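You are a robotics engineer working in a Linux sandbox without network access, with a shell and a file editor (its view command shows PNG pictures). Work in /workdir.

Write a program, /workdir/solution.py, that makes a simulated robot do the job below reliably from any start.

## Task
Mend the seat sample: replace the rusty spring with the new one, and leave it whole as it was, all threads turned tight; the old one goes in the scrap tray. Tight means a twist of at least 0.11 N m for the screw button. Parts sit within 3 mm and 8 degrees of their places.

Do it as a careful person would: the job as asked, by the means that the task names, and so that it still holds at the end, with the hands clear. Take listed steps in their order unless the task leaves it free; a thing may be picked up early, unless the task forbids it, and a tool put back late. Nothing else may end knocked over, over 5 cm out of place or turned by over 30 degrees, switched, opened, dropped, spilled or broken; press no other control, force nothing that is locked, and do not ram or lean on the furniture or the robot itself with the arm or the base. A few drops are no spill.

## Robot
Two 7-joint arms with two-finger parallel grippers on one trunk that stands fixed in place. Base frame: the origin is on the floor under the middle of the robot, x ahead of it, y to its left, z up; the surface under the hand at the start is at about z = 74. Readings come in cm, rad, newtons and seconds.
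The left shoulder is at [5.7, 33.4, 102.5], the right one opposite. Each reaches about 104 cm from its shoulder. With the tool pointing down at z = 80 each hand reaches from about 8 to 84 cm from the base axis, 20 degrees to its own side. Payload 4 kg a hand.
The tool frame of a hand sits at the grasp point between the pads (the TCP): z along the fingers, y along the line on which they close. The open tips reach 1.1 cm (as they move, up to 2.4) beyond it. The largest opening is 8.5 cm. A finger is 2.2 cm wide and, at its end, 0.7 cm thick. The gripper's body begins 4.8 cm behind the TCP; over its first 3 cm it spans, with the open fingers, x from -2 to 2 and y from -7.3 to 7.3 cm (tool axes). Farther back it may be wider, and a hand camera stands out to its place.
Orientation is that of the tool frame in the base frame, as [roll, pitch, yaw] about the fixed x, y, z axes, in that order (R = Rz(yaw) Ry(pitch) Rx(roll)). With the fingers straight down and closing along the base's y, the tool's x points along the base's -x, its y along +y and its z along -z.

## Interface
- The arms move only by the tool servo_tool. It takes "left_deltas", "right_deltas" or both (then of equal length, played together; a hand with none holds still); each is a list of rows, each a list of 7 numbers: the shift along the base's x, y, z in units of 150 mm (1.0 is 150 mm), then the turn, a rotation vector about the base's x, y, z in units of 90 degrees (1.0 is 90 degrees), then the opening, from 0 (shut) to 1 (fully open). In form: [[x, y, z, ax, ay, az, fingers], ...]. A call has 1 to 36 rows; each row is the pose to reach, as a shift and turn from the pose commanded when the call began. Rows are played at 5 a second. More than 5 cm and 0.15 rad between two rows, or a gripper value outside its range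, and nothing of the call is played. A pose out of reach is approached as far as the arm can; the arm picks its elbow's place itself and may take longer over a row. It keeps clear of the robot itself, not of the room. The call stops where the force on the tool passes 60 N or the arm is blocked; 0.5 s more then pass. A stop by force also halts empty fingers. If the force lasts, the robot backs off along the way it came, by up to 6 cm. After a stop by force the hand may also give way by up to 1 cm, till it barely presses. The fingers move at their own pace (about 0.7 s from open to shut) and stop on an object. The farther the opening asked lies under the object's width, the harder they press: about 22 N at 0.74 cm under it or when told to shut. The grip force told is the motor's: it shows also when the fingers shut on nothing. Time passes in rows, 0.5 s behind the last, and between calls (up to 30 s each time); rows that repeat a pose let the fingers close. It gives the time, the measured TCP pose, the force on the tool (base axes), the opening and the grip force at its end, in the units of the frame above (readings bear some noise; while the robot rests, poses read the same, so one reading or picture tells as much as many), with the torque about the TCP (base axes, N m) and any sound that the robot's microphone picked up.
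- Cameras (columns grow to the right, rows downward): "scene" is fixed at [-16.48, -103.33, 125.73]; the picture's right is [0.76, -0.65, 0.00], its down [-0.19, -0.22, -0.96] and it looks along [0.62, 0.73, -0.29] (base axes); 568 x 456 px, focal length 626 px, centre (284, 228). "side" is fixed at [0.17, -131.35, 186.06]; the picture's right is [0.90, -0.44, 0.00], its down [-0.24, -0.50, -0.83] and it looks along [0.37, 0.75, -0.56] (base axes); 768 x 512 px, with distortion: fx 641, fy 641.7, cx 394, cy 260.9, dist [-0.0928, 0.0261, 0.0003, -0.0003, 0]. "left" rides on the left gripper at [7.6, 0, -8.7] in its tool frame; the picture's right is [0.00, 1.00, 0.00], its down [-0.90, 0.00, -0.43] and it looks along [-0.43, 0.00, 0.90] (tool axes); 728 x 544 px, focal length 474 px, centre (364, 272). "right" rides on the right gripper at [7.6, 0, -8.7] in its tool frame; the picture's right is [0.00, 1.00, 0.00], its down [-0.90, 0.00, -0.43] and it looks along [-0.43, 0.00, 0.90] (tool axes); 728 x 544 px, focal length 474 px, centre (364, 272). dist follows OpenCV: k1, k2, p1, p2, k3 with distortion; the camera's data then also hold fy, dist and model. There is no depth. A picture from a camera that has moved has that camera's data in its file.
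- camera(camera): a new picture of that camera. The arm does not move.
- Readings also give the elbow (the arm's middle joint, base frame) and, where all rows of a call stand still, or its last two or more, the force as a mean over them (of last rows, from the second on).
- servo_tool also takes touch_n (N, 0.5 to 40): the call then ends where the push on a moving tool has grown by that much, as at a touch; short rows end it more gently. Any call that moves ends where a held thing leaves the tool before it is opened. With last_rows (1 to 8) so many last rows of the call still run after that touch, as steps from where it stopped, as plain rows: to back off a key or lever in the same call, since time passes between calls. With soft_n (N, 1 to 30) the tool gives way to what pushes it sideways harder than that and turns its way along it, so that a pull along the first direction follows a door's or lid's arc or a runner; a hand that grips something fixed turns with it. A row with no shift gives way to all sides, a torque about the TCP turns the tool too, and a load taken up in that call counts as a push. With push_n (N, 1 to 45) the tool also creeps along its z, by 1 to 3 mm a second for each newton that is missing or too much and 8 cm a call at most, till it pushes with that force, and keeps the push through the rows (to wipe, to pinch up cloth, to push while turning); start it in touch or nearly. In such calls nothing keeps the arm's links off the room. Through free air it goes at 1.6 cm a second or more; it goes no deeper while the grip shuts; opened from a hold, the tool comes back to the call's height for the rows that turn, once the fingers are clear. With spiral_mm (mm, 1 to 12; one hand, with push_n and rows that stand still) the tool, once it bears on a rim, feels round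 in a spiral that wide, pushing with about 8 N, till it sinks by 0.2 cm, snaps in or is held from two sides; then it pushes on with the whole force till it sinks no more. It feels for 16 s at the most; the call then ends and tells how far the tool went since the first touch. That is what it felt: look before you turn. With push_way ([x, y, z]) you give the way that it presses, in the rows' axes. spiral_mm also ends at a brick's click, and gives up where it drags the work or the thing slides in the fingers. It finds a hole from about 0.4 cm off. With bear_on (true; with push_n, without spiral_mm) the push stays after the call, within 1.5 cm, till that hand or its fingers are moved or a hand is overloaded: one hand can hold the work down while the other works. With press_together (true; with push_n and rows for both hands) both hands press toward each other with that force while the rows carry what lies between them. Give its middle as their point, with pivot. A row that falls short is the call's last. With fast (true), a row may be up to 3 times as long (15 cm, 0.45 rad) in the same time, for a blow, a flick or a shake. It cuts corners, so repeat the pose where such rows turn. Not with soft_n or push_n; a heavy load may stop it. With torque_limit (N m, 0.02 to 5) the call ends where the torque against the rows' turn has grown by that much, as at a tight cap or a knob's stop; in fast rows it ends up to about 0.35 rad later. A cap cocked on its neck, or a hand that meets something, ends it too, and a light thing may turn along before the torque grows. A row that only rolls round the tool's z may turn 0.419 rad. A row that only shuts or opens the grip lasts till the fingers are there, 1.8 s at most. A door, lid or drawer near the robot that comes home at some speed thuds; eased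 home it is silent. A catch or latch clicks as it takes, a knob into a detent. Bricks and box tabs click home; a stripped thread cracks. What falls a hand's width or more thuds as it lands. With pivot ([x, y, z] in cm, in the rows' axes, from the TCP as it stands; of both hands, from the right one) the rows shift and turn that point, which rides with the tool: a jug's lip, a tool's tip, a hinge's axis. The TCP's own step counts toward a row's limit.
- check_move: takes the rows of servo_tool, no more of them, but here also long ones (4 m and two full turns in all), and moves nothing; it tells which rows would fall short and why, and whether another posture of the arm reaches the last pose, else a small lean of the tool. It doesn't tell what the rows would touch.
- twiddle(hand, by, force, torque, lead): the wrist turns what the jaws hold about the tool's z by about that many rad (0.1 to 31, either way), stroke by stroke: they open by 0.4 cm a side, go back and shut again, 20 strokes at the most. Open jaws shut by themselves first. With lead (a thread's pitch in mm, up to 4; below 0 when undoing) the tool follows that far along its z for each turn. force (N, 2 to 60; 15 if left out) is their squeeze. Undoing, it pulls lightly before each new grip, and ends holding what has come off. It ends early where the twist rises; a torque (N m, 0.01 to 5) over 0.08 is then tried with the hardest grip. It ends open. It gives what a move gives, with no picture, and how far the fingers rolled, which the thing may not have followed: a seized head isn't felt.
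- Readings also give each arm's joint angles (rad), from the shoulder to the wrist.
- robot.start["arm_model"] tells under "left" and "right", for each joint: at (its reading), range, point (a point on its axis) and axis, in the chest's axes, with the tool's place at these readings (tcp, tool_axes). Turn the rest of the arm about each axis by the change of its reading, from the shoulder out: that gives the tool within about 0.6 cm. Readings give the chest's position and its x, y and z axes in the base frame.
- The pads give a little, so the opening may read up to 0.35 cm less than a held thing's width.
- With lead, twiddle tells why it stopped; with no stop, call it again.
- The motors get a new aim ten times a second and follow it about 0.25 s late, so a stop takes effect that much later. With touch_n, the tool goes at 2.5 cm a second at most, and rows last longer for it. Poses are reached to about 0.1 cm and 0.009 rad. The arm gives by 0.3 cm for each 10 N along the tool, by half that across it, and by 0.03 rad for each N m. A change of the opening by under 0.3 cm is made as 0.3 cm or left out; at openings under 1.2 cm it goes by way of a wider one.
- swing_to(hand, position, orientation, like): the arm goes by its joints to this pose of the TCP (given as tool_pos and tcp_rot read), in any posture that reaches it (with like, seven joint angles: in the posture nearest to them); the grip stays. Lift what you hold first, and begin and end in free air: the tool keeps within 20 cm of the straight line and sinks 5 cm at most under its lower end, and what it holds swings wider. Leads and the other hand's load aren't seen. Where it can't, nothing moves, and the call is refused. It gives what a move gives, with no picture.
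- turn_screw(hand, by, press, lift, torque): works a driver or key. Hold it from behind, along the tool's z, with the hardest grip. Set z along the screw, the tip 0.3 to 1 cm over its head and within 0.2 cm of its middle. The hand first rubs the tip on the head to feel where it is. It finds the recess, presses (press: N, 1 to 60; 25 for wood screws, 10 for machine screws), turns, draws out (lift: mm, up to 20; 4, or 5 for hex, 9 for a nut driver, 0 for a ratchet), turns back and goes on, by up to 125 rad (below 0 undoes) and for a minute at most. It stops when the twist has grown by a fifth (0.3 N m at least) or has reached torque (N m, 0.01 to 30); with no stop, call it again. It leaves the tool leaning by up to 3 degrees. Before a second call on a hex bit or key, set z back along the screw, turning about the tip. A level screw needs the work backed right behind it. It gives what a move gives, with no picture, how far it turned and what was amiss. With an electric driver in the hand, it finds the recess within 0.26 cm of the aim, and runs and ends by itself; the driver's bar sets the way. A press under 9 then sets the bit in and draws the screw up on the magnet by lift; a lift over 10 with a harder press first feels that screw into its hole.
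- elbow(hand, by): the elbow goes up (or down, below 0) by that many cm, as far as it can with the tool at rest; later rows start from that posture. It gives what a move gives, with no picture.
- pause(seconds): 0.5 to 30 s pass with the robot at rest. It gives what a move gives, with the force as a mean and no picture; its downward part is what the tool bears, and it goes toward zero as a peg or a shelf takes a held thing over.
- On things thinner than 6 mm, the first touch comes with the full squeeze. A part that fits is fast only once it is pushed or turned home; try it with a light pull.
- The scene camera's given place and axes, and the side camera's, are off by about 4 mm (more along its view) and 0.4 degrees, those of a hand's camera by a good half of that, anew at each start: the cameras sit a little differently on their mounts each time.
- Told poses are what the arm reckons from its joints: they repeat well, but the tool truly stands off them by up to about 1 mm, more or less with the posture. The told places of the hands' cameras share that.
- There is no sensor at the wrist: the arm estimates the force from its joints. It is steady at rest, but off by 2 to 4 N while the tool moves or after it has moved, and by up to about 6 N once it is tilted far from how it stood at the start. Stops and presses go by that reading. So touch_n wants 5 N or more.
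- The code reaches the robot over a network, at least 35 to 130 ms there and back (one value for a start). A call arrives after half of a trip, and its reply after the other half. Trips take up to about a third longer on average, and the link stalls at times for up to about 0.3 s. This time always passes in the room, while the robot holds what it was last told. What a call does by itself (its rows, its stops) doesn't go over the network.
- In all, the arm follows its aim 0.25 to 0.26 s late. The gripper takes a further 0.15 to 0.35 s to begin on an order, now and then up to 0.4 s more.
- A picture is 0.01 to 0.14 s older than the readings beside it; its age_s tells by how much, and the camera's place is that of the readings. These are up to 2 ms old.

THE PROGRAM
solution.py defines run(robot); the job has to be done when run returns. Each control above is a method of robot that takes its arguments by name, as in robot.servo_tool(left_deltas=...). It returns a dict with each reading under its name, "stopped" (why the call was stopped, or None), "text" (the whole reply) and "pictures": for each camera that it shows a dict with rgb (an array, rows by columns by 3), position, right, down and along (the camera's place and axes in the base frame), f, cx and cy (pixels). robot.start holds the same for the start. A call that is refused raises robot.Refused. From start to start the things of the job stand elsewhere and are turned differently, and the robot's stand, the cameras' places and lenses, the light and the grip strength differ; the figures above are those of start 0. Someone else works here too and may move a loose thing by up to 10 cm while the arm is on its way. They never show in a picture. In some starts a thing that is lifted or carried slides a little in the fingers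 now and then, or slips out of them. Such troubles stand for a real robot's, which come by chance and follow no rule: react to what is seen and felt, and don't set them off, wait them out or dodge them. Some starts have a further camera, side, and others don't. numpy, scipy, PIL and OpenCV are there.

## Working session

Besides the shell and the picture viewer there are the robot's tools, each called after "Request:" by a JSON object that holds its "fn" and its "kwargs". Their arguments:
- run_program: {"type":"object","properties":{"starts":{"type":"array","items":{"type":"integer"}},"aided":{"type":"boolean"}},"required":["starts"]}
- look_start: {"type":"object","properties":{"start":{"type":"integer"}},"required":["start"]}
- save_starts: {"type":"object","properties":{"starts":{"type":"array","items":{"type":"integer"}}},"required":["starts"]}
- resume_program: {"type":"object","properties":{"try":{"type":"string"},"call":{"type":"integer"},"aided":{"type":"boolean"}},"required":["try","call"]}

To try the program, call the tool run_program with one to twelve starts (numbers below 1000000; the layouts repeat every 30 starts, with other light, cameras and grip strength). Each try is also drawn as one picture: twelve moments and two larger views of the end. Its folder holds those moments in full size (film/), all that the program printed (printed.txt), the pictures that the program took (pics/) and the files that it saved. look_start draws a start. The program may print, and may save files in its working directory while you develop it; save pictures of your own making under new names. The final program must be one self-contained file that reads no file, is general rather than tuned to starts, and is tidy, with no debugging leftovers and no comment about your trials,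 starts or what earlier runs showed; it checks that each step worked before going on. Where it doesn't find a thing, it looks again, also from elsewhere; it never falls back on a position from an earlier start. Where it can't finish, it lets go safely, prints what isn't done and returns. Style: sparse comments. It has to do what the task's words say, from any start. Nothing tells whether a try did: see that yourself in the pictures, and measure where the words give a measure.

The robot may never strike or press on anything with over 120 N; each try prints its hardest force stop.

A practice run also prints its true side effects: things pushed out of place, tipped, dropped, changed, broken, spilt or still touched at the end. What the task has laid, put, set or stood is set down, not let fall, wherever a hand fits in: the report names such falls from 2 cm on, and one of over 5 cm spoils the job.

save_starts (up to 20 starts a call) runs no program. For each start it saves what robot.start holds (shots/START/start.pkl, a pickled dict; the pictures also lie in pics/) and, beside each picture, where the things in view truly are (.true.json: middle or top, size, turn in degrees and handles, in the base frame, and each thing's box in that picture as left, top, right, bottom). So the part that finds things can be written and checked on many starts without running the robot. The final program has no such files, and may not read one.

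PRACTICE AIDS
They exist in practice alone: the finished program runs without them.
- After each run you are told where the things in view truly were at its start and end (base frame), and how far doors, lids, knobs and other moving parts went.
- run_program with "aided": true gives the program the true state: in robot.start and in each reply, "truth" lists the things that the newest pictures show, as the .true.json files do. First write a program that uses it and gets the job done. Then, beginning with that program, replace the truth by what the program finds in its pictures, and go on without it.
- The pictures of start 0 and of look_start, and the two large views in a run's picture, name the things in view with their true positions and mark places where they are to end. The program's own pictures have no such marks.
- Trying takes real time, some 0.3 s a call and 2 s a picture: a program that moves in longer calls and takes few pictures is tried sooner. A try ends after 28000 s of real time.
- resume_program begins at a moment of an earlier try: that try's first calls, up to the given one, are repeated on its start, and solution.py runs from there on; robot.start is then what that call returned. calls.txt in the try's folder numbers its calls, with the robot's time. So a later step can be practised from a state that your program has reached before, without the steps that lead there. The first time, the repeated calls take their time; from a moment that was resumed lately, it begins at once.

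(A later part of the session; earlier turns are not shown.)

```bash
cd /workdir && cat src/c_parts.py src/d_map.py
```

```text
# Straight edges of the fully open finger on the tool's +y side.
FINGER_EDGES = [
    ((-0.6, 4.25, 1.203), (0.6, 4.25, 1.203), "dark"),
    ((-1.084, 4.25, -2.2), (-1.084, 4.25, 0.4), "dark"),
    ((1.122, 4.377, 0.4), (1.122, 4.377, -2.5), "dark"),
    ((1.122, 4.89, -2.5), (1.122, 4.89, -0.6), "dark"),
    ((1.122, 4.28, 0.82), (1.122, 4.8, 0.82), None),
    ((1.122, 4.4, -2.549), (1.122, 4.8, -2.549), "dark"),
]
HELD = 1e-4


def finger_model(view, pose):
    return [trace(view, pose, np.array([a, b][::side]) * (1, side, 1), 3.0, inside)
            for side in (1, -1) for a, b, inside in FINGER_EDGES]


def find_mount(view):
    """How the camera must be moved on the hand for the open fingers to appear where they are."""
    edges = [e for e in finger_model(view, view.tool) if e.inside]
    points = np.concatenate([e.points for e in edges])[::2]
    normals = np.concatenate([e.in_picture(view, view.tool)[1] for e in edges])[::2]
    brightness = cv2.GaussianBlur(np.log(view.rgb.sum(2) + 10), (0, 0), 1.5)
    shifts = box(*[np.arange(-0.8, 0.81, 0.08)] * 3)
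    uv = view.project(view.tool(points + shifts[:, None]))
    contrast = sample(brightness, uv + 2 * normals) - sample(brightness, uv - 2 * normals)
    start = view.tool * Pose(shifts[np.argmax(np.clip(contrast, -0.3, 0.3).sum(1))])
    spread = (0.3, 0.3, 0.3, 0.005, 0.005, 0.005, 0.001)
    fingers = fit([view], start, finger_model, spread, (5, 3, 2), masked=False)
    return fingers.pose.inverse() * view.tool if fingers.match > 0.75 else None


class Part:
    """A loose thing. grip is the TCP in its frame, wide the opening to come with and squeeze how far to shut
    under its width. astray is where a part that has got away was last thought to be."""

    reaches, least_match, peek = (20, 10, 5, 3, 2), 0.6, 10 * UP

    def __init__(self, name, colour, solid, grip=(0, 0, 0), wide=0.0, squeeze=0.75):
        self.name, self.colour, self.solid = name, colour, solid
        self.grip, self.wide, self.squeeze = np.array(grip, float), wide, squeeze
        self.height = solid[:, 2].max()
        self.middle = self.height / 2 * UP
        self.pose, self.astray = None, None

    def lose(self, near):
        self.pose, self.astray = None, near

    def foot(self, pose):
        return pose(self.solid)[:, 2].min()

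    def standing(self, vector):
        """The pose in which it stands on the origin, turned by this vector."""
        pose = leaning(self.middle, vector)
        return pose + -self.foot(pose) * UP

    def model(self, view, pose):
        return [silhouette(view, pose, self.solid, self.colour)]

    def headings(self):
        return np.radians(np.arange(0, 180, 5))

    def fit_resting(self, views, start, sink=HELD, pitch=HELD):
        return fit(views, start, self.model, (1.0, 1.0, sink, HELD, pitch, 0.1, HELD), self.reaches)

    def fit_between(self, view):
        return self.fit_resting([view], self.pose)

    def right_way(self, view, pose):
        return pose


class Tray(Part):
    reaches, least_match, floor = (20, 10, 5, 3), 0.4, 0.4
    walls = [wall * (side, side, 1) for side in (1, -1)
             for wall in (box((4.8, 5.25), (-6.45, 6.45), (0, 2.7)), box((-5.25, 5.25), (6.0, 6.45), (0, 2.7)))]

    def __init__(self):
        corners = box((-4.1, 4.1), (-5.3, 5.3), (0,))[:, None] + lathe([(0, 1.15), (2.7, 1.15)], 16)
        super().__init__("scrap tray", "red", corners.reshape(-1, 3))

    def holds(self, part):
        return (np.abs(self.pose.inverse()(part.pose(part.middle))) < (4.0, 5.0, 4.5)).all()


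class Round(Part):
    """core is the point on its axis that comes between the fingers."""

    guesses, tumble = 40, (1, 1, 1, 0.3, 0.3, HELD, HELD)
    attitudes = list(lathe([(0, np.pi / 2)], 8)) + [(np.pi, 0, 0)]

    def headings(self):
        return [0.0]

    def grips(self, pose):
        """Tool poses to take it with, each with a cost. A leaning hand can turn it toward upright."""
        axis = pose.R[:, 2]
        headings = np.radians(np.arange(0, 360, 10)) if pose.tilt < 0.3 else np.arctan2(*axis[1::-1]) + (0, np.pi)
        for heading in headings:
            ahead = upright(pose(self.core), heading)
            tilt = np.arctan2(axis @ ahead.R[:, 0], axis[2])
            for lean in MOST_LEAN * np.array([0, 0.5, 1, -0.5, -1]):
                left = max(0, abs(wrap(tilt - lean)) - MOST_LEAN)
                tool = ahead * pitched(lean) * pointing_down(self.grip - self.core, 0.0)
                yield tool, 12 * left + 4 * abs(lean) + 0.5 * (lean < 0)

    def hold(self, grip):
        return grip.inverse() * upright((0, 0, 0), np.arctan2(grip.R[0, 1], -grip.R[1, 1]))

    def best_stand(self, hold):
        """How near to upright the hand can stand it: on its foot, its side or its head."""
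        tilt = np.arctan2(hold.R[0, 2], -hold.R[2, 2])
        rest = np.pi / 2 * np.ceil((abs(tilt) - MOST_LEAN - 0.2) / (np.pi / 2)) * np.sign(tilt)
        return self.standing((0, np.clip(rest, tilt - MOST_LEAN, tilt + MOST_LEAN), 0))

    def turned_over(self, pose):
        return pose * leaning(self.middle, (np.pi, 0, 0))

    def right_way(self, view, pose):
        """The pose or its reverse, whichever agrees with the hole that the part has in its foot."""
        sight = pose.inverse()(view.camera.p) - self.middle
        if abs(sight[2]) < 0.5 * np.linalg.norm(sight):
            return pose
        face = self.height * (sight[2] > 0)
        inner, outer = (sample(view.colour[..., 2], view.project(pose(lathe([(face, r) for r in radii], 16)))[None])
                        for radii in ((0, 0.15, 0.3, 0.45), (0.9, 1.1)))
        hole = np.percentile(inner, 10) < np.median(outer) - 0.6
        return self.turned_over(pose) if hole == (sight[2] > 0) else pose

    def like(self, pose, other):
        return self.turned_over(pose) if pose.R[:, 2] @ other.R[:, 2] < -0.5 else pose

    def fit_resting(self, views, start, sink=HELD, pitch=HELD):
        return fit(views, start, self.model, (1.0, 1.0, sink, pitch, pitch, HELD, HELD), self.reaches)

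    def slips(self):
        leans = [(0, 0.3, 0), (0, -0.3, 0)] + list(lathe([(0, 0.55)], 8))
        return ([Pose((shift, 0, 0)) for shift in (0.7, -0.7, 1.5, -1.5)]
                + [leaning(self.middle, lean) + (shift, 0, 0) for shift in (0, 0.8, -0.8) for lean in leans])

    def fit_held(self, view, start, opening):
        """The outline shows a lean only roughly, so a small one is taken for none."""
        fits = [fit([view], start, self.model, (0.5, 0.05, 0.3, lean / 2, lean, HELD, HELD), (32,) + self.reaches,
                    self.middle) for lean in (HELD, 0.15)]
        lean = np.linalg.norm(turn_vector(fits[1].pose.R @ start.R.T))
        return fits[1] if lean > 0.05 and fits[1].match > fits[0].match else fits[0]


class Spring(Round):
    reaches, least_match, core = (20, 10, 6, 4), 0.68, 2.9 * UP

    def __init__(self, name, colour):
        profile = [(5.85 * t, 2.07 + 0.395 * np.sin(np.pi * t) ** 0.64) for t in np.linspace(0, 1, 11)]
        super().__init__(name, colour, lathe(profile), (0, 0, 3.8), 6.8, 0.73)


class RustySpring(Spring):
    def right_way(self, view, pose):
        """As scrap, it may stand on either end."""
        return self.turned_over(pose) if pose.R[2, 2] < -0.5 else pose


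class Button(Round):
    core = 0.5 * UP

    def __init__(self, name, end):
        dome = [(1.72 - 0.715 * t * t, 1.55 * t) for t in (1, 0.92, 0.8, 0.6, 0.4, 0.2)]
        super().__init__(name, "yellow", lathe([(0, 1.55)] + dome), (0, 0, 2.65), 4.6, 0.9)
        self.end, self.turns = end, THREAD_TURNS


class Pad(Part):
    """Held lightly by its middle: a hard squeeze narrows the holes, and a tilted pad wedges on the rods."""

    width, peek = 5.45, np.array([7.0, 0.0, 12.5])
    guesses, tumble = 4, (1, 1, 1, 0.3, 0.1, 0.1, HELD)
    attitudes = [(0.6, 0, 0), (-0.6, 0, 0), (np.pi / 2, 0, 0), (0, 0.25, 0), (0, -0.25, 0)]

    def __init__(self, name, colour, level, height, rounding=0.03):
        super().__init__(name, colour, rounded_box(29.6, self.width, height, rounding), (0, 0, 2.35), 7.0)
        self.level = level

    def grips(self, pose):
        """Tool poses to take it with, each with a cost that grows toward its ends."""
        frame = upright(pose(self.middle), pose.heading) * pitched(np.clip(-np.arcsin(pose.R[2, 0]), -0.5, 0.5))
        depth = -self.foot(frame.inverse() * pose * Pose(R=np.diag([0, 1, 1])))
        for x in (0, 4, -4, 8, -8, 11, -11, 13.3, -13.3):
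            place = frame.inverse()(pose(self.middle + (x, 0, 0))) + max(self.grip[2] - depth, depth - 1.6) * UP
            yield frame * pointing_down(place, 0.0), 0.6 * abs(x)

    def hold(self, grip):
        return grip.inverse()

    def best_stand(self, hold):
        """Let go on an edge, it lies down by itself; one that stands on its side is tipped a little."""
        roll = np.arctan2(hold.R[1, 2], -hold.R[2, 2])
        return self.standing((roll * (0 if abs(roll) < 0.15 else 1 if abs(roll) < 1.1 else 0.72), 0, 0))

    def like(self, pose, other):
        """It is the same whichever way round it lies."""
        if pose.R[2, 2] < 0:
            pose = pose * leaning(self.middle, (np.pi, 0, 0))
        return pose * upright((0, 0, 0), np.pi * (np.cos(pose.heading - 0.5) < 0))

    def fit_resting(self, views, start, sink=HELD, pitch=HELD):
        spread = (1.0, 1.0, sink, HELD, pitch, 0.1, 0.01 if sink == HELD else HELD)
        return fit(views, start, self.model, spread, self.reaches)

    def fit_between(self, view):
        return fit([view], self.pose, self.model, (HELD, 1.0, HELD, HELD, HELD, 0.1, 0.02), self.reaches)

    def slips(self):
        return [leaning(self.middle, (0, sign * angle, 0)) + sign * rise * UP for sign in (1, -1)
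                for angle, rise in [(0, 0.5), (0.08, 0), (0.2, 0), (0, 1.0), (0.35, 0)]]

    def fit_held(self, view, start, opening):
        spread = (HELD, 0.1, 0.5, 0.005, 0.1, 0.02, 0.002)
        return fit([view], start, self.model, spread, (32,) + self.reaches, self.middle,
                   min(1.0, (opening - 0.05) / self.width))


# The sample, in a frame on the table under its middle.
ROD_AT, ROD_SHOULDER, ROD_TOP = 12.8, 18.2, 19.4
SLAT_TOP, PEG_TOP, COVER_TOP = 6.2, 7.1, 18.6
SLOTS = (-8.1, -2.7, 2.7, 8.1)
PITCH, THREAD_TURNS = 0.1, 6.1
BOARD = box((-18, 18), (-5, 5), (0, 2.6))
SLAT = box((-14.8, 14.8), (-2.75, 2.75), (0, SLAT_TOP))
BLOCKS = [box((x - 1.9, x + 1.9), (-2.75, 2.75), (SLAT_TOP, 12.2)) for x in (ROD_AT, -ROD_AT)]
ROD = lathe([(0, 0.35), (ROD_TOP, 0.35)], 8)


def block_model(view, pose):
    return [silhouette(view, pose, block, "green") for block in BLOCKS]


def find_rod(view, guess, covered):
    """The foot of the rod that stands within 3 mm of the guess: where its tip's outline has the most contrast."""
    tip = lathe([(COVER_TOP if covered else 18.25, 0.315), (19.0, 0.325), (19.3, 0.2)], 24)
    edges = silhouette(view, Pose(guess), tip, None, 1.5)
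    normals = edges.in_picture(view, Pose(guess))[1]
    feet = guess + box(*[np.arange(-0.3, 0.31, 0.01)] * 2, (0,))
    uv, image = view.project(feet[:, None] + edges.points), np.sqrt(view.rgb)
    contrast = np.linalg.norm(sample(image, uv + 1.2 * normals) - sample(image, uv - 1.2 * normals), axis=2)
    return feet[np.argmax(np.sqrt(contrast).sum(1))]

CELL, CORNER, HIGHEST = 0.5, np.array([15.0, -70.0]), 30
CELLS = CORNER + CELL * np.stack(np.mgrid[:180, :300], -1)


def from_above(view, image, z):
    return sample(image, view.project(np.dstack([CELLS, np.full(CELLS.shape[:2], z)])))


def disc(radius):
    return cv2.getStructuringElement(cv2.MORPH_ELLIPSE, (2 * int(radius / CELL) + 1,) * 2)


def footprint(points, corner=CORNER, shape=CELLS.shape[:2]):
    cells = np.round(16 * (points[:, :2] - corner)[:, ::-1] / CELL).astype(np.int32)
    return cv2.fillConvexPoly(np.zeros(shape, np.uint8), cv2.convexHull(cells), 1, shift=4)


def distances(blocked):
    return (cv2.distanceTransform((~blocked).astype(np.uint8), cv2.DIST_L2, 5) - 0.5) * CELL


def cell_index(points):
    cells = np.round((points[..., :2] - CORNER) / CELL).astype(int)
    return tuple(np.clip(cells[..., k], 0, CELLS.shape[k] - 1) for k in (0, 1))


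def likely_places(views, part, levels, count=4, least=0.5, apart=4.0):
    """Where the part's colour, seen from above, has the part's shape and something else around it."""
    half = int(np.abs(part.solid[:, :2]).max() / CELL) + 12
    kernels = []
    for heading in part.headings():
        inner = footprint(upright((0, 0, 0), heading)(part.solid), -half * CELL, (2 * half + 1,) * 2)
        ring = cv2.dilate(inner, disc(2.5)) - cv2.dilate(inner, disc(1.0))
        kernels.append((heading, inner / inner.sum() - 0.6 * ring / ring.sum()))
    scores, stands = np.zeros(CELLS.shape[:2]), np.zeros(CELLS.shape)
    for level in levels:
        z = level + part.height / 2
        seen = sum(from_above(view, view.open, z) for view in views)
        votes = sum(from_above(view, view.open * (2 * view.mask(part.colour) - 1), z) for view in views)
        for heading, kernel in kernels:
            score = cv2.filter2D(votes / np.maximum(seen, 1), -1, kernel, borderType=cv2.BORDER_CONSTANT)
            stands[score > scores] = level, heading
            scores = np.maximum(scores, score)
    places = []
    while len(places) < count and scores.max() > least:
        cell = np.unravel_index(np.argmax(scores), scores.shape)
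        places.append(upright((*CELLS[cell], stands[cell][0]), stands[cell][1]))
        scores[np.linalg.norm(CELLS - CELLS[cell], axis=2) < apart] = 0
    return places


def fallen_fits(views, part, top):
    """Fits of the part at any height over the table and in any attitude, the best first."""
    def ranked(starts):
        fits = [fit(views, start, part.model, part.tumble, part.reaches, part.middle) for start in starts]
        return [found for found in fits if found.seen > 0.4 and found.pose(part.middle)[2] > top - 1]

    fits = ranked(likely_places(views, part, top + np.arange(0, 21.1, 1.5), part.guesses, 0.2, 2.0))
    fits.sort(key=lambda found: -found.sure)
    fits += ranked(upright(found.pose(part.middle) - part.middle, found.pose.heading) * leaning(part.middle, attitude)
                   for found in fits[:part.guesses // 2] for attitude in part.attitudes)
    return sorted(fits, key=lambda found: -found.sure)


class Table:
    """What stands on the table, as a bound on the height over each cell: wherever
    a camera has seen bare wood, its line of sight was free."""

    def __init__(self):
        self.top = 74.0
        self.heights = np.full(CELLS.shape[:2], float(HIGHEST + 1))

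    def carve(self, view):
        wood = cv2.morphologyEx(view.mask("wood"), cv2.MORPH_CLOSE, np.ones((5, 5))) * view.open
        for height in range(HIGHEST + 1):
            free = from_above(view, wood, self.top + height) > 0.5
            self.heights[free] = np.minimum(self.heights[free], height)

    def forget(self, points):
        """Takes a thing off the map because it is kept track of by itself."""
        self.heights[cv2.dilate(footprint(points), disc(2.0)) > 0] = 0

    def room(self, solids):
        bare = cv2.morphologyEx((self.heights == 0).astype(np.uint8), cv2.MORPH_OPEN, disc(1.5))
        _, labels, stats, _ = cv2.connectedComponentsWithStats(bare)
        bare = labels == 1 + np.argmax(np.r_[stats[1:, cv2.CC_STAT_AREA], 0])
        along_edge = bare.sum(0) > 20
        bare[:int(np.median(np.argmax(bare, axis=0)[along_edge] if along_edge.any() else 0))] = False
        before_edge = (np.cumsum(bare, axis=0) == 0) & along_edge
        heights = np.where(before_edge, 0, self.heights)
        for points in solids:
            heights = np.maximum(heights, footprint(points) * (points[:, 2].max() - self.top))
        return Room(self.top, bare & (heights == 0), heights)


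class Room:
    def __init__(self, top, bare, heights):
        self.top = top
        self.to_clutter = distances(~bare)
        self.to_taller = np.array([distances(heights > max(level - 0.3, 0.3)) for level in range(HIGHEST + 1)])

    def on_table(self, points):
        """How far sets of points lie inside the bare part of the table."""
        return self.to_clutter[cell_index(points)].min(-1)

    def around(self, points):
        """How far sets of points lie from anything that reaches up to them."""
        levels = np.clip(points[..., 2] - self.top, 0, HIGHEST).astype(int)
        return self.to_taller[(levels, *cell_index(points))].min(-1)
```

```bash
cd /workdir && cat src/e_arm.py
```

```text
class Setback(Exception):
    """A step went wrong; it may work when it is tried again."""


ARM_SPAN, WRIST_RANGE = 72.7, 2.8
FULLY_OPEN, GUARD = 8.5, 12.0


class Arm:
    def __init__(self, robot, name, readings):
        self.robot, self.name, self.readings = robot, name, readings
        self.side = 1 if name == "left" else -1
        chest = Pose(readings["chest position"], np.transpose(readings["chest axes"]))
        self.shoulder = chest(readings["arm_model"][name]["point"][1])
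        self.opening = min(self.width, FULLY_OPEN)
        self.mount, self.wood = None, None
        self.load, self.hold = None, None
        self.aim = self.pose

    def read(self, key):
        return self.readings[f"{self.name}_{key}"]

    @property
    def width(self):
        return self.read("gripper_width")

    @property
    def pose(self):
        return Pose(self.read("tool_pos"), Rotation.from_euler("xyz", self.read("tcp_rot")).as_matrix())

    @property
    def heading(self):
        """The tool's heading, counted so that it does not wrap within the wrist's range."""
        rough = self.bearing(self.pose.p) - self.side * self.read("joint angles")[6]
        return rough + wrap(self.pose.heading - rough)

    def bearing(self, p):
        return np.arctan2(p[..., 1] - self.shoulder[1], p[..., 0] - self.shoulder[0])

    def slack(self, p):
        """How much reach is left with the tool pointing down at p."""
        return ARM_SPAN - np.linalg.norm(p + HAND_LENGTH * UP - self.shoulder, axis=-1)

    def reaches(self, p, heading):
        return (self.slack(p) > 0) & (np.abs(wrap(heading - self.bearing(p))) < WRIST_RANGE)

    def drawn_in(self, p):
        """The nearest point at the same height that the tool can reach."""
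        out = (p - self.shoulder) * (1, 1, 0)
        most = np.sqrt(ARM_SPAN ** 2 - (p[2] + HAND_LENGTH - self.shoulder[2]) ** 2)
        return p - out * max(0, 1 - most / np.linalg.norm(out))

    def lowered(self, p):
        """The highest point at or under p that the tool can reach."""
        out = min(np.linalg.norm((p - self.shoulder)[:2]), ARM_SPAN)
        most = self.shoulder[2] - HAND_LENGTH + np.sqrt(ARM_SPAN ** 2 - out ** 2)
        return np.r_[p[:2], min(p[2], most)]

    def call(self, control, **arguments):
        reply = getattr(self.robot, control)(**arguments)
        self.readings.update(reply)
        if control == "twiddle":
            self.aim = self.pose
        return reply

    def track_aim(self, shift, vector, stopped):
        """Keeps the commanded pose, which is steadier than the measured one but must not drift from it."""
        aim, now = Pose(self.aim.p + shift, turn(vector) @ self.aim.R), self.pose
        offset, lean = now.p - aim.p, turn_vector(now.R @ aim.R.T)
        share = 1.0 if stopped or np.linalg.norm(offset) > 0.25 or np.linalg.norm(lean) > 0.02 else 0.3
        self.aim = Pose(aim.p + share * offset, turn(share * lean) @ aim.R)

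    def play(self, steps, **options):
        """Plays (shift, turn vector) pairs from the pose now commanded. True if it ran to the end."""
        rows = [[*map(float, np.r_[np.divide(shift, 15), np.divide(vector, np.pi / 2)]), self.opening / FULLY_OPEN]
                for shift, vector in steps]
        reply = self.call("servo_tool", **{f"{self.name}_deltas": rows}, **options)
        self.track_aim(*steps[-1], reply["stopped"])
        if self.load and self.read("gripper_force") < 0.3 and self.width < self.opening + 0.04:
            self.lose_load()
        return not reply["stopped"]

    def lose_load(self):
        part, self.load = self.load, None
        raise Setback(f"the {part.name} is not in the hand")

    def follow(self, poses, **options):
        return self.play([(pose.p - self.aim.p, turn_vector(pose.R @ self.aim.R.T)) for pose in poses], **options)

    def shift(self, shift, **options):
        return self.play([(shift, np.zeros(3))], **options)

    def swivel(self):
        """The elbow's angle and distance outward from the upright plane through shoulder and wrist."""
        to_wrist = self.pose((0, 0, -HAND_LENGTH)) - self.shoulder
        across = np.cross(UP, to_wrist) / np.linalg.norm(to_wrist[:2])
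        top = np.cross(to_wrist, across) / np.linalg.norm(to_wrist)
        elbow = self.read("elbow") - self.shoulder
        return self.side * np.arctan2(elbow @ across, elbow @ top), self.side * elbow @ across

    def free_roll(self, way):
        """The elbow swings along with a roll; this much roll keeps it from swinging out into the room."""
        return 2 * np.pi if self.side * way > 0 else max(1.1, 1.1 - 5 * self.swivel()[0])

    def mind_elbow(self, inward=np.pi):
        angle, distance = self.swivel()
        if distance > 3 or angle < -inward:
            self.call("elbow", hand=self.name, by=30)

    def twist(self, angle, rise=0.0, **options):
        """Rolls about the upright and rises meanwhile. True if it ran to the end."""
        left = 1.0
        while left * abs(angle) > 0.01:
            share = min(left, self.free_roll(angle) / abs(angle))
            count = int(share * abs(angle) / 0.41) + 1
            if not self.play([(rise * t * UP, angle * t * UP) for t in share * ramp(count)], **options):
                return False
            left -= share
            self.mind_elbow()
        return True

    def go(self, goal, step=3.5, heading=None, **options):
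        """Moves in a straight line, turning to the given heading if any. True if it got there."""
        start, first = self.aim, self.heading + wrap(self.aim.heading - self.heading)
        sweep = wrap(goal.heading - first) if heading is None else heading - first
        lean = turn_vector(start.R.T @ turn(-sweep * UP) @ goal.R)
        count = 1 + int(max(np.linalg.norm(goal.p - start.p) / step, (abs(sweep) + np.linalg.norm(lean)) / 0.125))
        poses = [Pose(start.p + t * (goal.p - start.p), turn(t * sweep * UP) @ start.R @ turn(t * lean))
                 for t in ramp(count)]
        while poses:
            rows = int(min(36, count * min(2.8, self.free_roll(sweep)) / max(abs(sweep), 0.01)))
            if not self.follow(poses[:rows], **options):
                return False
            poses = poses[rows:]
            if heading is not None:
                self.mind_elbow(inward=0.6)
        return True

    def reach(self, goal, **options):
        """Like go, for moves that must not meet anything."""
        if not (self.go(goal, **options) or self.go(goal, **options)):
            raise Setback(f"the {self.name} hand met something on its way")

    def keep_elbow_up(self, outward=3.0, inward=12.0):
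        bearing = self.bearing(self.pose.p)
        aside = self.side * (self.read("elbow") - self.shoulder) @ (-np.sin(bearing), np.cos(bearing), 0)
        if not -inward < aside < outward:
            self.call("elbow", hand=self.name, by=30)

    def rise(self, height):
        here = self.pose
        if here.p[2] < height - 0.5:
            above = np.r_[here.p[:2], height]
            for p in (self.lowered(above), self.drawn_in(above)):
                if p[2] > self.pose.p[2] + 0.3:
                    self.reach(Pose(p, here.R))

    def travel(self, goal, height):
        """Goes up to the height, across, and down to the goal."""
        heading = self.bearing(goal.p) + np.clip(wrap(goal.heading - self.bearing(goal.p)), -2.9, 2.9)
        if np.linalg.norm((goal.p - self.pose.p)[:2]) < 0.6 and abs(heading - self.heading) < 0.03:
            return self.reach(goal)
        goal = Pose(goal.p, turn((heading - goal.heading) * UP) @ goal.R)
        above = np.r_[goal.p[:2], max(height, goal.p[2])]
        self.rise(height)
        self.reach(Pose(self.drawn_in(above), goal.R), heading=heading)
        for p in (self.lowered(above), goal.p):
            if self.pose.p[2] > p[2] + 0.3 and self.slack(p) > -0.1:
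                self.reach(Pose(p, goal.R))

    def fingers(self, opening):
        if abs(opening - self.opening) > 0.05:
            self.opening = opening
            self.shift(np.zeros(3))

    def let_go(self, opening):
        self.load = None
        self.fingers(opening)

    def take(self, part, grip):
        """Shuts the fingers on the part; grip is the tool's pose in the part's frame."""
        self.fingers(part.tight)
        for _ in range(6):
            if not isinstance(part, Pad) or self.grips_calmly():
                break
            self.fingers(part.width + 0.5)
            self.fingers(part.tight)
        self.load = part
        self.hold = (grip if isinstance(part, Pad) else pointing_down(grip.p, 0.0)).inverse()

    def grips_calmly(self):
        """Foam can flutter between the fingers, and then they do not carry it."""
        calm, widths, forces = zip(*[(self.shift(np.zeros(3)), self.width, self.read("gripper_force"))
                                     for _ in range(4)][1:])
        return all(calm) and np.ptp(widths) < 0.1 and min(forces) > max(1.2, 0.5 * max(forces))

    def look(self, past_load=True):
        reply = self.call("camera", camera=self.name)
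        picture = reply["pictures"][self.name]
        if self.mount is None:
            axes = np.transpose([picture[key] for key in ("right", "down", "along")])
            self.mount = self.pose.inverse() * Pose(picture["position"], axes)
            self.wood = table_colour(picture["rgb"])
        view = View(picture, self.pose, self.width, self.mount, self.wood)
        if self.load and past_load:
            view.hide((self.pose * self.hold)(self.load.solid))
        return view

    def see_hold(self):
        """Sees how the load sits in the fingers now. Returns the view, or None if that stays unclear."""
        view, part = self.look(past_load=False), self.load
        best = part.fit_held(view, view.tool * self.hold, self.width)
        for slip in part.slips():
            if best.match > 0.72:
                break
            slipped = part.fit_held(view, view.tool * self.hold * slip, self.width)
            if slipped.match > max(0.72, best.match + 0.15):
                best = slipped
        if best.match > 0.45:
            self.hold = view.tool.inverse() * best.pose
            return view

    def check_hold(self):
        view = self.see_hold()
        if not view:
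            raise Setback(f"the {self.load.name} does not sit right in the hand")
        return view

    def tool_for(self, pose):
        """The tool pose that puts the load at this pose."""
        return pose * self.hold.inverse()

    def tool_over(self, pose):
        """Like tool_for, but higher by as much as the fingers would stand out below the load."""
        tool = self.tool_for(pose)
        return tool + max(0.0, pose.p[2] + 0.08 - tool(hand_points(self.width))[:, 2].min()) * UP

    def tug(self):
        """Pulls lightly upward and back. True if what the fingers grip held fast."""
        before = self.pose.p[2]
        self.shift(0.3 * UP)
        fast = self.pose.p[2] - before < 0.17
        self.shift(-0.3 * UP)
        return fast
```

```bash
cd /workdir && cat src/f_job.py
```

```text
CRUISE, PEEK, STRIDE, TRIES = 25.5, 10.0, 0.9, 6
PAST_SHOULDER = ROD_SHOULDER - 0.45
# Places to look from: arm, shift from the sample along the base's x and y, height over the table, heading.
LOOKOUTS = [(0, -4, 14, 33, 1.57), (0, -15, -4, 36, 1.57), (0, -16, 20, 36, 2.6), (0, -3, 22, 31, -1.57),
            (1, -16, -24, 36, -2.6), (1, -6, -18, 32, -1.57)]


def wiggle(count, clock=itertools.count()):
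    """Steps from 0 to 1, each with a small shift that over time covers the cube from -1 to 1."""
    for t in ramp(count):
        yield t, min(1.0, 8 * t, 8 * (1 - t)) * np.sin(next(clock) * np.array([0.43, 1.26, 0.77]))


def circling(pose, drop, radius, count):
    """Poses that sink while they circle, to find a way past an edge."""
    return [pose + (*min(1.0, 6 * (1 - t)) * radius * np.array([np.cos(k), np.sin(k)]), -drop * t)
            for k, t in enumerate(ramp(count))]


def hole_heights(pose):
    return pose(box((ROD_AT, -ROD_AT), (0,), (0,)))[:, 2]


def stages(start, end):
    return list(np.linspace(start, end, 1 + int(np.ceil(abs(end - start) / STRIDE)))[1:])


class Job:
    def __init__(self, robot):
        readings = dict(robot.start)
        self.arms = self.left, self.right = Arm(robot, "left", readings), Arm(robot, "right", readings)
        self.table = Table()
        self.pads = [Pad("felt pad", "grey", 12.2, 1.2), Pad("firm foam pad", "blue", 13.4, 1.8),
                     Pad("soft foam pad", "pink", 15.2, 1.6), Pad("cover pad", "yellow", 16.8, 1.8, 0.56)]
        self.buttons = [Button("right button", -1), Button("left button", 1)]
        self.rusty, self.spring = Spring("rusty spring", "rust"), Spring("new spring", "grey")
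        self.tray = Tray()
        self.parts = self.pads + self.buttons + [self.rusty, self.spring, self.tray]
        self.fitted = self.pads + self.buttons + [self.rusty]
        self.sample, self.slot, self.stack = None, None, None

    def steps(self):
        steps = [("look the job over", self.survey, ())]
        steps += [(f"take off the {part.name}", self.remove_button, (part,)) for part in self.buttons]
        steps += [(f"take off the {part.name}", self.remove_pad, (part,)) for part in self.pads[::-1]]
        steps += [("scrap the rusty spring", self.scrap_rusty, ()), ("fit the new spring", self.fit_spring, ())]
        steps += [(f"put back the {part.name}", self.fit_pad, (part,)) for part in self.pads]
        steps += [(f"screw on the {part.name}", self.fit_button, (part,)) for part in self.buttons[::-1]]
        return steps

    def work(self):
        steps = self.steps()
        while steps and self.persist(*steps[0]):
            steps.pop(0)
        self.withdraw()
        if steps:
            print("Not done:", "; ".join(title for title, _, _ in steps))

    def persist(self, title, step, arguments):
        for _ in range(TRIES):
            try:
                self.free_hands()
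                step(*arguments)
                return True
            except (Setback, self.left.robot.Refused) as trouble:
                print(f"Trying to {title}: {trouble}")
        return False

    # Getting about

    def height(self, over_table):
        return self.table.top + over_table

    def travel(self, arm, goal):
        for other in self.arms:
            if other is not arm:
                self.rest(other)
        arm.travel(goal, self.height(CRUISE))

    def rest(self, arm):
        place = arm.shoulder + (30, -arm.side, 8)
        if np.linalg.norm(arm.pose.p - place) > 3:
            heading = np.clip(arm.heading, -2.6, 2.6)
            arm.travel(pointing_down(place, heading), self.height(CRUISE))

    def parking(self, arm, part):
        if isinstance(part, Pad):
            return self.stack + (COVER_TOP - part.level - part.height) * UP
        reserved = [self.stack(box((-15, 15), (-4, 4), (0, 7)))]
        return self.free_spot(arm, part, arm.pose.p, reserved)

    def free_hands(self):
        for arm in self.arms:
            part = arm.load
            if part in self.fitted:
                pose = arm.pose * arm.hold
                if not isinstance(part, Pad):
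                    self.settle(arm, pose)
                elif hole_heights(pose).max() < self.height(ROD_SHOULDER - 0.3):
                    self.settle(arm, self.sample + part.level * UP)
                else:
                    self.draw_off(part)
            if arm.load:
                self.set_down(arm, self.parking(arm, part))

    def withdraw(self):
        for step in (self.free_hands, self.free_hands, lambda: self.rest(self.left), lambda: self.rest(self.right)):
            try:
                step()
            except (Setback, self.left.robot.Refused) as trouble:
                print(f"Withdrawing: {trouble}")

    # Looking

    def calibrate(self, arm):
        arm.fingers(FULLY_OPEN)
        arm.mind_elbow(inward=0.3)
        for shift in (-3 * UP, (-5, 0, 6), (0, 4 * arm.side, 0)):
            correction = find_mount(arm.look())
            if correction:
                arm.mount = correction * arm.mount
                return arm.look()
            arm.reach(arm.pose + shift)
        raise Setback(f"the {arm.name} camera does not show the fingers clearly")

    def lookouts(self, centre):
        for k, x, y, z, heading in LOOKOUTS:
            arm = self.arms[k]
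            self.travel(arm, pointing_down(arm.drawn_in(np.r_[centre[:2] + (x, y), self.height(z)]), heading))
            view = arm.look()
            self.table.carve(view)
            yield view

    def taken(self, part, pose):
        """Whether a look-alike that is accounted for stands at this pose."""
        others = [p.pose.p for p in self.parts if p is not part and p.pose and type(p) is type(part) is Button]
        if part is self.spring:
            others = [self.sample((x, 0, 0)) for x in SLOTS if x != self.slot]
            if (np.abs(self.sample.inverse()(pose.p)) < (19, 6, 1)).all():
                return True
        return any(np.linalg.norm((pose.p - p)[:2]) < 2 for p in others)

    def recognise(self, views, part, levels=(0.0,), sink=HELD):
        """Finds the part where it was thought to be or else anywhere at these levels over the table."""
        def starts():
            if part.pose:
                yield part.pose
            for level in levels:
                yield from likely_places(views, part, self.height(level))

        best = None
        for start in starts():
            heading = part.pose.heading if part.pose else np.pi / 2
            if isinstance(part, Round):
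                start = upright(start.p, heading)
            elif np.cos(start.heading - heading) < 0:
                start = start * upright((0, 0, 0), np.pi)
            found = part.fit_resting(views, start, sink)
            if found.sure > (best.sure if best else part.least_match) and found.seen > 0.4 \
                    and not self.taken(part, found.pose):
                best = found
                if best.sure > 0.8:
                    break
        if best:
            part.pose = best.pose
        return best is not None

    def search(self, part, levels=(0.0,), sink=HELD):
        centre = self.sample.p if self.sample else np.array([60.0, 10.0])
        if not any(self.recognise([view], part, levels, sink) for view in self.lookouts(centre)):
            raise Setback(f"the {part.name} is nowhere to be seen")

    def top_pad(self):
        return ([None] + [pad for pad in self.pads if pad in self.fitted])[-1]

    def place_sample(self, pose):
        self.sample = upright(np.r_[pose.p[:2], self.table.top], pose.heading)
        for part in self.fitted:
            if isinstance(part, Pad):
                part.pose = self.sample + part.level * UP
            elif isinstance(part, Button):
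                part.pose = self.sample * Pose((part.end * ROD_AT, 0, COVER_TOP))
            elif self.slot is not None:
                part.pose = self.sample * Pose((self.slot, 0, SLAT_TOP))

    def search_top(self, pad, sink):
        try:
            self.search(pad, (pad.level,), sink)
        except Setback:
            if not any(button in self.fitted for button in self.buttons):
                self.fitted.remove(pad)
                pad.pose = None
            raise

    def hangs(self, view, pad):
        """Whether the pad is stuck on the rods above its seat; if so, its pose is noted."""
        if any(button in self.fitted for button in self.buttons):
            return False
        best = Fit(None)
        for level in np.arange(pad.level, ROD_TOP + 1, 1.5):
            found = pad.fit_resting([view], self.sample + level * UP, sink=0.7, pitch=0.06)
            best = max(best, found, key=lambda f: f.sure)
            if best.sure > 0.8:
                break
        if best.sure > 0.6 and hole_heights(best.pose).max() > self.height(pad.level + 0.6):
            pad.pose = best.pose
            return True
        return False

    def inspect(self, sink=HELD):
        """Looks along the sample from above and finds it anew, by its rods if they are bare."""
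        pad = self.top_pad()
        for _ in range(3):
            before = self.sample
            self.travel(self.left, before * pointing_down((6.5, 0, 31.5), 0.0))
            view = self.left.look()
            if pad:
                if not (self.hangs(view, pad) or self.recognise([view], pad, (pad.level,), sink)):
                    self.search_top(pad, sink)
                outline = pad.pose
            else:
                blocks = fit([view], before, block_model, (1, 1, 0.05, HELD, HELD, 0.05, HELD), (30, 15, 8, 4, 3))
                if blocks.match < 0.4:
                    raise Setback("the edge blocks are not where they were")
                outline = blocks.pose
            self.place_sample(outline)
            if np.linalg.norm(self.sample.p - before.p) < 1.5:
                break
        if not any(button in self.fitted for button in self.buttons):
            self.sight_rods()
        if pad:
            pad.pose = outline
        return view

    def sight_rods(self):
        """Places the sample by a close look at each of its bare rods."""
        arm, feet = self.left, []
        arm.fingers(max(arm.opening, self.pads[0].wide))
        for end in (1, -1):
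            tool = self.sample * pointing_down((end * (ROD_AT - 4.2), 0, ROD_TOP + 1.4), 0.0)
            arm.reach(Pose(arm.drawn_in(tool.p), tool.R))
            feet.append(find_rod(arm.look(), self.sample((end * ROD_AT, 0, 0)), self.pads[-1] in self.fitted))
        self.place_sample(upright(feet[0], np.arctan2(*(feet[0] - feet[1])[1::-1])) * Pose((-ROD_AT, 0, 0)))

    def survey(self):
        views = [self.calibrate(arm) for arm in self.arms]
        cover = self.pads[-1]
        if not self.recognise(views, cover, (cover.level,), sink=0.5):
            self.search(cover, (cover.level,), sink=0.5)
        self.table.top = cover.pose.p[2] - cover.level
        self.place_sample(cover.pose)
        views.append(self.inspect(sink=0.5))
        self.table.top = cover.pose.p[2] - cover.level
        self.place_sample(cover.pose)
        for view in views:
            self.table.carve(view)
        for part in (self.spring, self.tray):
            if not any(self.recognise([view], part) for view in views):
                self.search(part)
        for points in (self.sample(BOARD), self.spring.pose(self.spring.solid), self.tray.pose(self.tray.solid)):
            self.table.forget(points)
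        self.feel_table()
        self.stack = self.free_spot(self.left, cover, self.sample.p)

    def feel_table(self):
        """Touches a bare spot with the shut fingers to learn the table's height."""
        arm = self.left
        spot = self.free_spot(arm, self.buttons[1], self.sample.p)
        arm.fingers(0.0)
        self.travel(arm, spot * pointing_down((0, 0, finger_reach(0) + 2.5), 0.0))
        arm.go(arm.pose + -4 * UP, step=0.15, touch_n=6)
        felt = arm.pose.p[2] - finger_reach(0)
        arm.reach(arm.pose + 6 * UP)
        arm.fingers(FULLY_OPEN)
        if abs(felt - self.table.top) > 1.2:
            raise Setback("the table was not felt where it was seen")
        for part in self.parts:
            part.pose = part.pose and part.pose + (felt - self.table.top) * UP
        self.table.top = felt
        self.place_sample(self.sample)

    # Planning

    def room(self, without, reserved=()):
        fixed = [BOARD, SLAT] + BLOCKS + [ROD + (x, 0, 0) for x in (ROD_AT, -ROD_AT)]
        fixed += [self.spring.solid + (x, 0, SLAT_TOP) for x in SLOTS if x != self.slot]
        loose = [part.pose(part.solid) for part in self.parts if part.pose and part is not without]
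        return self.table.room([self.sample(solid) for solid in fixed] + loose + list(reserved))

    def free_spot(self, arm, part, near, reserved=()):
        """A place on the table, close to near, with room for the part and for the hand."""
        room = self.room(part, reserved)
        places = CELLS[::2, ::2][room.to_clutter[::2, ::2] > 2]
        places = np.c_[places, np.full(len(places), self.table.top)]
        if isinstance(part, Pad):
            headings = self.sample.heading - np.radians(np.arange(-15, 106, 15))
            rim = box(np.linspace(-14.8, 14.8, 15), (-2.75, 2.75), (0,))
        else:
            headings, rim = np.radians(np.arange(-150, 181, 30)), lathe([(0, part.solid[:, 0].max())], 12)
        best, best_score = None, -np.inf
        for heading in headings:
            laid = upright((0, 0, 0), heading)
            tool = laid * pointing_down(part.grip, 0.0)
            gap = room.on_table(places[:, None] + laid(rim))
            hand = room.around(places[:, None] + tool(hand_points(part.wide)))
            score = (2 * np.sqrt(np.clip(gap, 0, 5)) + 1.5 * np.minimum(hand, 2.5) - 0.2 * abs(heading - arm.heading)
                     - 0.04 * np.linalg.norm((places - near)[:, :2], axis=1))
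            score[(gap < 0.7) | (hand < 0.7) | ~arm.reaches(places + tool.p + 1.5 * PEEK * UP, heading)] = -np.inf
            if len(score) and score.max() > best_score:
                best, best_score = laid + places[np.argmax(score)], score.max()
        if best is None:
            raise Setback(f"there is no room to put the {part.name} down")
        return best

    def in_row(self, pose):
        return (np.abs(self.sample.inverse()(pose.p) - SLAT_TOP * UP) < (10, 1, 1.5)).all()

    def best_grip(self, arm, part, pose):
        """The grip on the part at this pose that leaves the hand the most room."""
        room, points = self.room(part), hand_points(part.wide)
        if self.in_row(pose):
            return pose.inverse() * pointing_down(pose(part.grip), self.sample.heading)
        scores = {}
        for grip in part.grips():
            tool = pose * grip
            if arm.reaches(tool.p, tool.heading):
                heading = arm.bearing(tool.p) + wrap(tool.heading - arm.bearing(tool.p))
                scores[grip] = min(room.around(tool(points)), 2.5) - 0.2 * abs(heading - arm.heading)
        if not scores:
            raise Setback(f"the {part.name} is out of reach")
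        return max(scores, key=scores.get)

    def arm_for(self, button):
        return max(self.arms, key=lambda arm: arm.slack(self.sample((button.end * ROD_AT, 0, CRUISE))))

    # Handling

    def locate(self, arm, part):
        """Looks at the part from close above, wherever it is now. Returns the grip to take it with."""
        for _ in range(4):
            if part.pose:
                before = part.pose
                grip = self.best_grip(arm, part, before)
                self.travel(arm, before * (grip + part.peek))
                if self.recognise([arm.look()], part, {0.0, before.p[2] - self.table.top}):
                    if np.linalg.norm(part.pose.p - before.p) < 1.5:
                        return grip
                    continue
            self.search(part)
        raise Setback(f"the {part.name} does not stay put")

    def grasp(self, arm, part, grip):
        arm.fingers(part.wide)
        self.travel(arm, part.pose * grip + (part.height + 1.0) * UP)
        arm.reach(part.pose * grip, step=0.5, touch_n=GUARD)
        found = part.fit_between(arm.look())
        if found.match < 0.4 or np.linalg.norm((found.pose * grip).p - arm.pose.p) > 0.7:
            raise Setback(f"the {part.name} is not between the fingers")
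        part.pose = found.pose
        arm.go(part.pose * grip)
        arm.take(part, grip)

    def fetch(self, arm, part):
        self.grasp(arm, part, self.locate(arm, part))
        self.lift(arm)

    def lift(self, arm):
        part = arm.load
        if part in self.fitted:
            self.fitted.remove(part)
        arm.reach(arm.aim + 2 * UP, step=0.5, touch_n=GUARD)

    def set_down(self, arm, goal, hover=2.0):
        part = arm.load
        self.travel(arm, arm.tool_over(goal) + hover * UP)
        arm.see_hold()
        self.settle(arm, goal)
        arm.rise(arm.pose.p[2] + PEEK)
        if isinstance(part, Pad):
            arm.reach(goal * (part.grips()[0] + part.peek))
        if not self.recognise([arm.look()], part, ()) or np.linalg.norm(part.pose.p - goal.p) > 1.5:
            raise Setback(f"the {part.name} is not where it was put")

    def settle(self, arm, pose):
        """Lowers the load until it rests at the pose, lets go and draws back."""
        part, tool = arm.load, arm.tool_over(pose)
        if arm.pose.p[2] > tool.p[2] + 0.6:
            arm.go(tool + 0.4 * UP, step=0.5, touch_n=GUARD)
        arm.go(tool + -0.1 * UP, step=0.15, touch_n=6)
        arm.let_go(part.wide)
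        part.pose = pose
        arm.reach(arm.aim + (part.height + 1.0) * UP)

    # Buttons

    def beside_rod(self, button):
        return self.sample * pointing_down((button.end * ROD_AT, 4.0, CRUISE), -np.pi / 2)

    def sight_rod(self, view, button):
        """Where the button's rod stands, as this camera sees it."""
        cover = self.pads[-1]
        found = cover.fit_resting([view], cover.pose)
        if found.sure < 0.5:
            raise Setback("the sample is not where it was")
        return upright(np.r_[found.pose.p[:2], self.table.top], found.pose.heading)((button.end * ROD_AT, 0, 0))

    def regrip(self, arm, button, rod, turns_left, way):
        """Lets go of the button, rolls back for a full stroke the given way and takes it again."""
        arm.let_go(button.wide)
        arm.twist(arm.bearing(rod) - way * WRIST_RANGE - arm.heading)
        foot = rod + (COVER_TOP + PITCH * np.clip(turns_left, 0, THREAD_TURNS)) * UP
        arm.go(pointing_down(foot + button.grip, arm.heading))
        arm.take(button, pointing_down(button.grip, 0.0))

    def unscrew(self, arm, button):
        self.travel(arm, self.beside_rod(button))
        rod = self.sight_rod(arm.look(), button)
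        grip = pointing_down(rod + COVER_TOP * UP + button.grip, arm.bearing(rod) - WRIST_RANGE)
        arm.fingers(button.wide)
        self.travel(arm, grip + 2.5 * UP)
        arm.reach(grip, step=0.5, touch_n=GUARD)
        turns, stroke = 0.0, WRIST_RANGE / np.pi
        for _ in range(12):
            self.regrip(arm, button, rod, turns, 1)
            arm.twist(2 * WRIST_RANGE, PITCH * np.clip(THREAD_TURNS - turns, 0, stroke))
            turns += stroke
            if not arm.tug():
                return self.lift(arm)
        arm.let_go(button.wide)
        raise Setback(f"the {button.name} does not come off")

    def remove_button(self, button):
        arm = self.arm_for(button)
        if button in self.fitted:
            self.unscrew(arm, button)
        else:
            self.fetch(arm, button)
        self.set_down(arm, self.parking(arm, button))

    def start_thread(self, arm, button):
        """Sets the button on its rod and turns it till the thread holds. Returns the rod and the turns made."""
        for attempt in range(4):
            self.travel(arm, self.beside_rod(button))
            view = arm.check_hold()
            if arm.hold.tilt > 0.04 or abs(arm.hold.p[0]) > 0.2:
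                raise Setback(f"the {button.name} has shifted in the fingers")
            rod = find_rod(view, self.sight_rod(view, button), covered=True)
            seat = upright(rod + (COVER_TOP + PITCH * THREAD_TURNS) * UP, arm.heading)
            arm.reach(arm.tool_for(seat + 1.2 * UP))
            arm.reach(arm.tool_for(seat + 0.4 * UP))
            arm.follow([arm.tool_for(pose) for pose in circling(seat + 0.3 * UP, 0.45, 0.05 * (attempt + 1), 12)])
            if attempt:
                arm.twist(arm.bearing(rod) + WRIST_RANGE - arm.heading)
            angle = arm.bearing(rod) - WRIST_RANGE - arm.heading
            arm.twist(angle, PITCH * angle / (2 * np.pi))
            arm.shift(0.12 * UP)
            if arm.tug():
                return rod, -angle / (2 * np.pi)
        raise Setback(f"the {button.name} does not take the thread")

    def fit_button(self, button):
        arm = self.arm_for(button)
        self.fetch(arm, button)
        rod, turns = self.start_thread(arm, button)
        self.fitted.append(button)
        for _ in range(12):
            self.regrip(arm, button, rod, THREAD_TURNS - turns, -1)
            before, sink = arm.heading, PITCH * np.clip(THREAD_TURNS - turns, 0, WRIST_RANGE / np.pi)
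            ran_on = arm.twist(-2 * WRIST_RANGE, -sink, torque_limit=0.4)
            turns += (before - arm.heading) / (2 * np.pi)
            if turns > THREAD_TURNS + (0.8 if ran_on else -0.5):
                break
        arm.let_go(button.wide)
        arm.twist(arm.bearing(rod) + arm.side * 1.5 - arm.heading)
        arm.go(pointing_down(rod + COVER_TOP * UP + button.grip, arm.heading))
        tight = any(arm.call("twiddle", hand=arm.name, by=6.0, force=25, torque=0.45, lead=1.0)["stopped"]
                    for _ in range(3))
        arm.opening = arm.width
        arm.fingers(button.wide + 0.5)
        arm.rise(self.height(CRUISE))
        self.place_sample(self.sample)
        if not tight:
            raise Setback(f"the {button.name} does not come tight")

    # Pads

    def ease(self, level, size, count):
        """Brings the held pad level and onto the line of the rods at this height, wiggling it on the way."""
        arm, poses = self.left, []
        start = hole_heights(arm.pose * arm.hold) - self.table.top
        for t, (x, y, sway) in wiggle(count):
            near, far = start + t * (level - start)
            pose = self.sample * upright((size * x, size * y, (near + far) / 2), 0.04 * size * sway)
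            poses.append(arm.tool_for(pose * Pose(R=turn((0, (far - near) / (2 * ROD_AT), 0)))))
        arm.follow(poses, touch_n=GUARD)
        arm.see_hold()
        return hole_heights(arm.pose * arm.hold) - self.table.top

    def slide(self, levels):
        """Takes the held pad along the rods from level to level, and works it free where an end lags."""
        arm, pad = self.left, self.left.load
        for level in levels:
            way = np.sign(self.height(level) - hole_heights(arm.pose * arm.hold).mean())
            narrows = way < 0 and level == PAST_SHOULDER
            for size, count in [(0.1, 36), (0.12, 36), (0.14, 36), (0.1, 36)] if narrows else \
                    [(0.0, 3), (0.07, 18), (0.12, 30), (0.2, 36)]:
                if (way * (level - self.ease(level, size, count)) < 0.27).all():
                    break
                slip = way * (arm.hold(pad.pinch)[2] - (pad.grip - pad.pinch)[2])
                if slip > (0.5 if way > 0 else 1.1) or arm.hold.tilt > 0.25:
                    raise Setback(f"the {pad.name} sticks on the rods and slips in the fingers")
            else:
                raise Setback(f"the {pad.name} sticks on the rods")

    def draw_off(self, pad):
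        """Lifts the pad off the rods' tips, levelling it first."""
        for level in (ROD_SHOULDER + 0.4, ROD_TOP + 0.5):
            if hole_heights(self.left.pose * self.left.hold).min() < self.height(level):
                self.ease(level, 0.05, 8)
        self.lift(self.left)

    def grasp_on_rods(self, pad):
        self.inspect()
        self.grasp(self.left, pad, pad.grips()[0])
        return pad.pose.p[2] - self.table.top

    def remove_pad(self, pad):
        if pad in self.fitted:
            self.slide(stages(self.grasp_on_rods(pad), ROD_TOP + 0.5))
            self.lift(self.left)
        else:
            self.fetch(self.left, pad)
        self.set_down(self.left, self.parking(self.left, pad))

    def thread_pad(self, pad):
        """Brings the held pad's holes over the rods' tips and works it down past their shoulders."""
        arm = self.left
        self.travel(arm, arm.tool_for(self.sample + (ROD_TOP + 2.0) * UP))
        arm.check_hold()
        arm.reach(arm.tool_for(self.sample + (ROD_TOP + 0.6) * UP))
        arm.reach(arm.tool_for(self.sample + (ROD_TOP + 0.3) * UP))
        self.fitted.append(pad)
        self.slide([ROD_TOP - 0.5, ROD_SHOULDER + 0.15, PAST_SHOULDER, PAST_SHOULDER - 0.5])
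        return PAST_SHOULDER - 0.5

    def fit_pad(self, pad):
        if pad in self.fitted:
            level = self.grasp_on_rods(pad)
        else:
            self.fetch(self.left, pad)
            level = self.thread_pad(pad)
        lowest = pad.level + self.left.tool_over(self.sample).p[2] - self.left.tool_for(self.sample).p[2]
        self.slide(stages(level, lowest + 0.3) if level > lowest + 0.6 else [])
        self.settle(self.left, self.sample + pad.level * UP)
        self.inspect()
        if hole_heights(pad.pose).max() > self.height(pad.level + 0.3):
            raise Setback(f"the {pad.name} has not gone all the way down")

    # Springs

    def find_rusty(self):
        view = self.inspect()
        tops = [self.sample(box((x - 1, x, x + 1), (-1, 0, 1), (SLAT_TOP + self.rusty.height,))) for x in SLOTS]
        rust = sample(view.mask("rust"), view.project(np.array(tops))).mean(1)
        if rust.max() < 0.4:
            raise Setback("none of the springs looks rusty")
        self.slot = SLOTS[np.argmax(rust)]
        self.place_sample(self.sample)

    def scrap_rusty(self):
        arm = self.left
        if self.rusty in self.fitted:
            self.find_rusty()
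            self.grasp(arm, self.rusty, self.best_grip(arm, self.rusty, self.rusty.pose))
            self.lift(arm)
        else:
            self.fetch(arm, self.rusty)
        for _ in range(3):
            before = self.tray.pose
            grip = self.best_grip(arm, self.rusty, before + 2.5 * UP)
            peek = before * grip * Pose((-4, 0, -PEEK - 3))
            self.travel(arm, Pose(arm.drawn_in(peek.p), peek.R))
            if not self.recognise([arm.look()], self.tray):
                self.search(self.tray)
            if np.linalg.norm(self.tray.pose.p - before.p) < 2:
                break
        self.set_down(arm, upright(self.tray.pose((0, 0, self.tray.floor)), (before * grip).heading), hover=3.5)

    def fit_spring(self):
        arm, spring = self.left, self.spring
        self.fetch(arm, spring)
        seat = self.sample * Pose((self.slot, 0, SLAT_TOP))
        for radius in (0.05, 0.15, 0.25, 0.35):
            self.travel(arm, arm.tool_for(seat + (spring.height + 1) * UP))
            arm.check_hold()
            if arm.hold.tilt > 0.1 or abs(arm.hold.p[0]) > 0.6:
                raise Setback("the new spring has shifted in the fingers")
            arm.reach(arm.tool_for(seat + (PEG_TOP - SLAT_TOP + 0.5) * UP), step=0.5, touch_n=GUARD)
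            arm.follow([arm.tool_for(pose) for pose in circling(seat + 1.1 * UP, 0.5, radius, 14)], touch_n=GUARD)
            arm.go(arm.tool_for(seat + -0.1 * UP), step=0.15, touch_n=6)
            if (arm.pose * arm.hold).p[2] < seat.p[2] + 0.4:
                break
        else:
            raise Setback("the new spring does not go onto its peg")
        self.settle(arm, seat)
        found = spring.fit_resting([self.inspect()], seat)
        if found.match < 0.5 or np.linalg.norm(found.pose.p - self.sample((self.slot, 0, SLAT_TOP))) > 0.3:
            raise Setback("the new spring is not on its peg")
        self.fitted.append(spring)


def run(robot):
    Job(robot).work()
```

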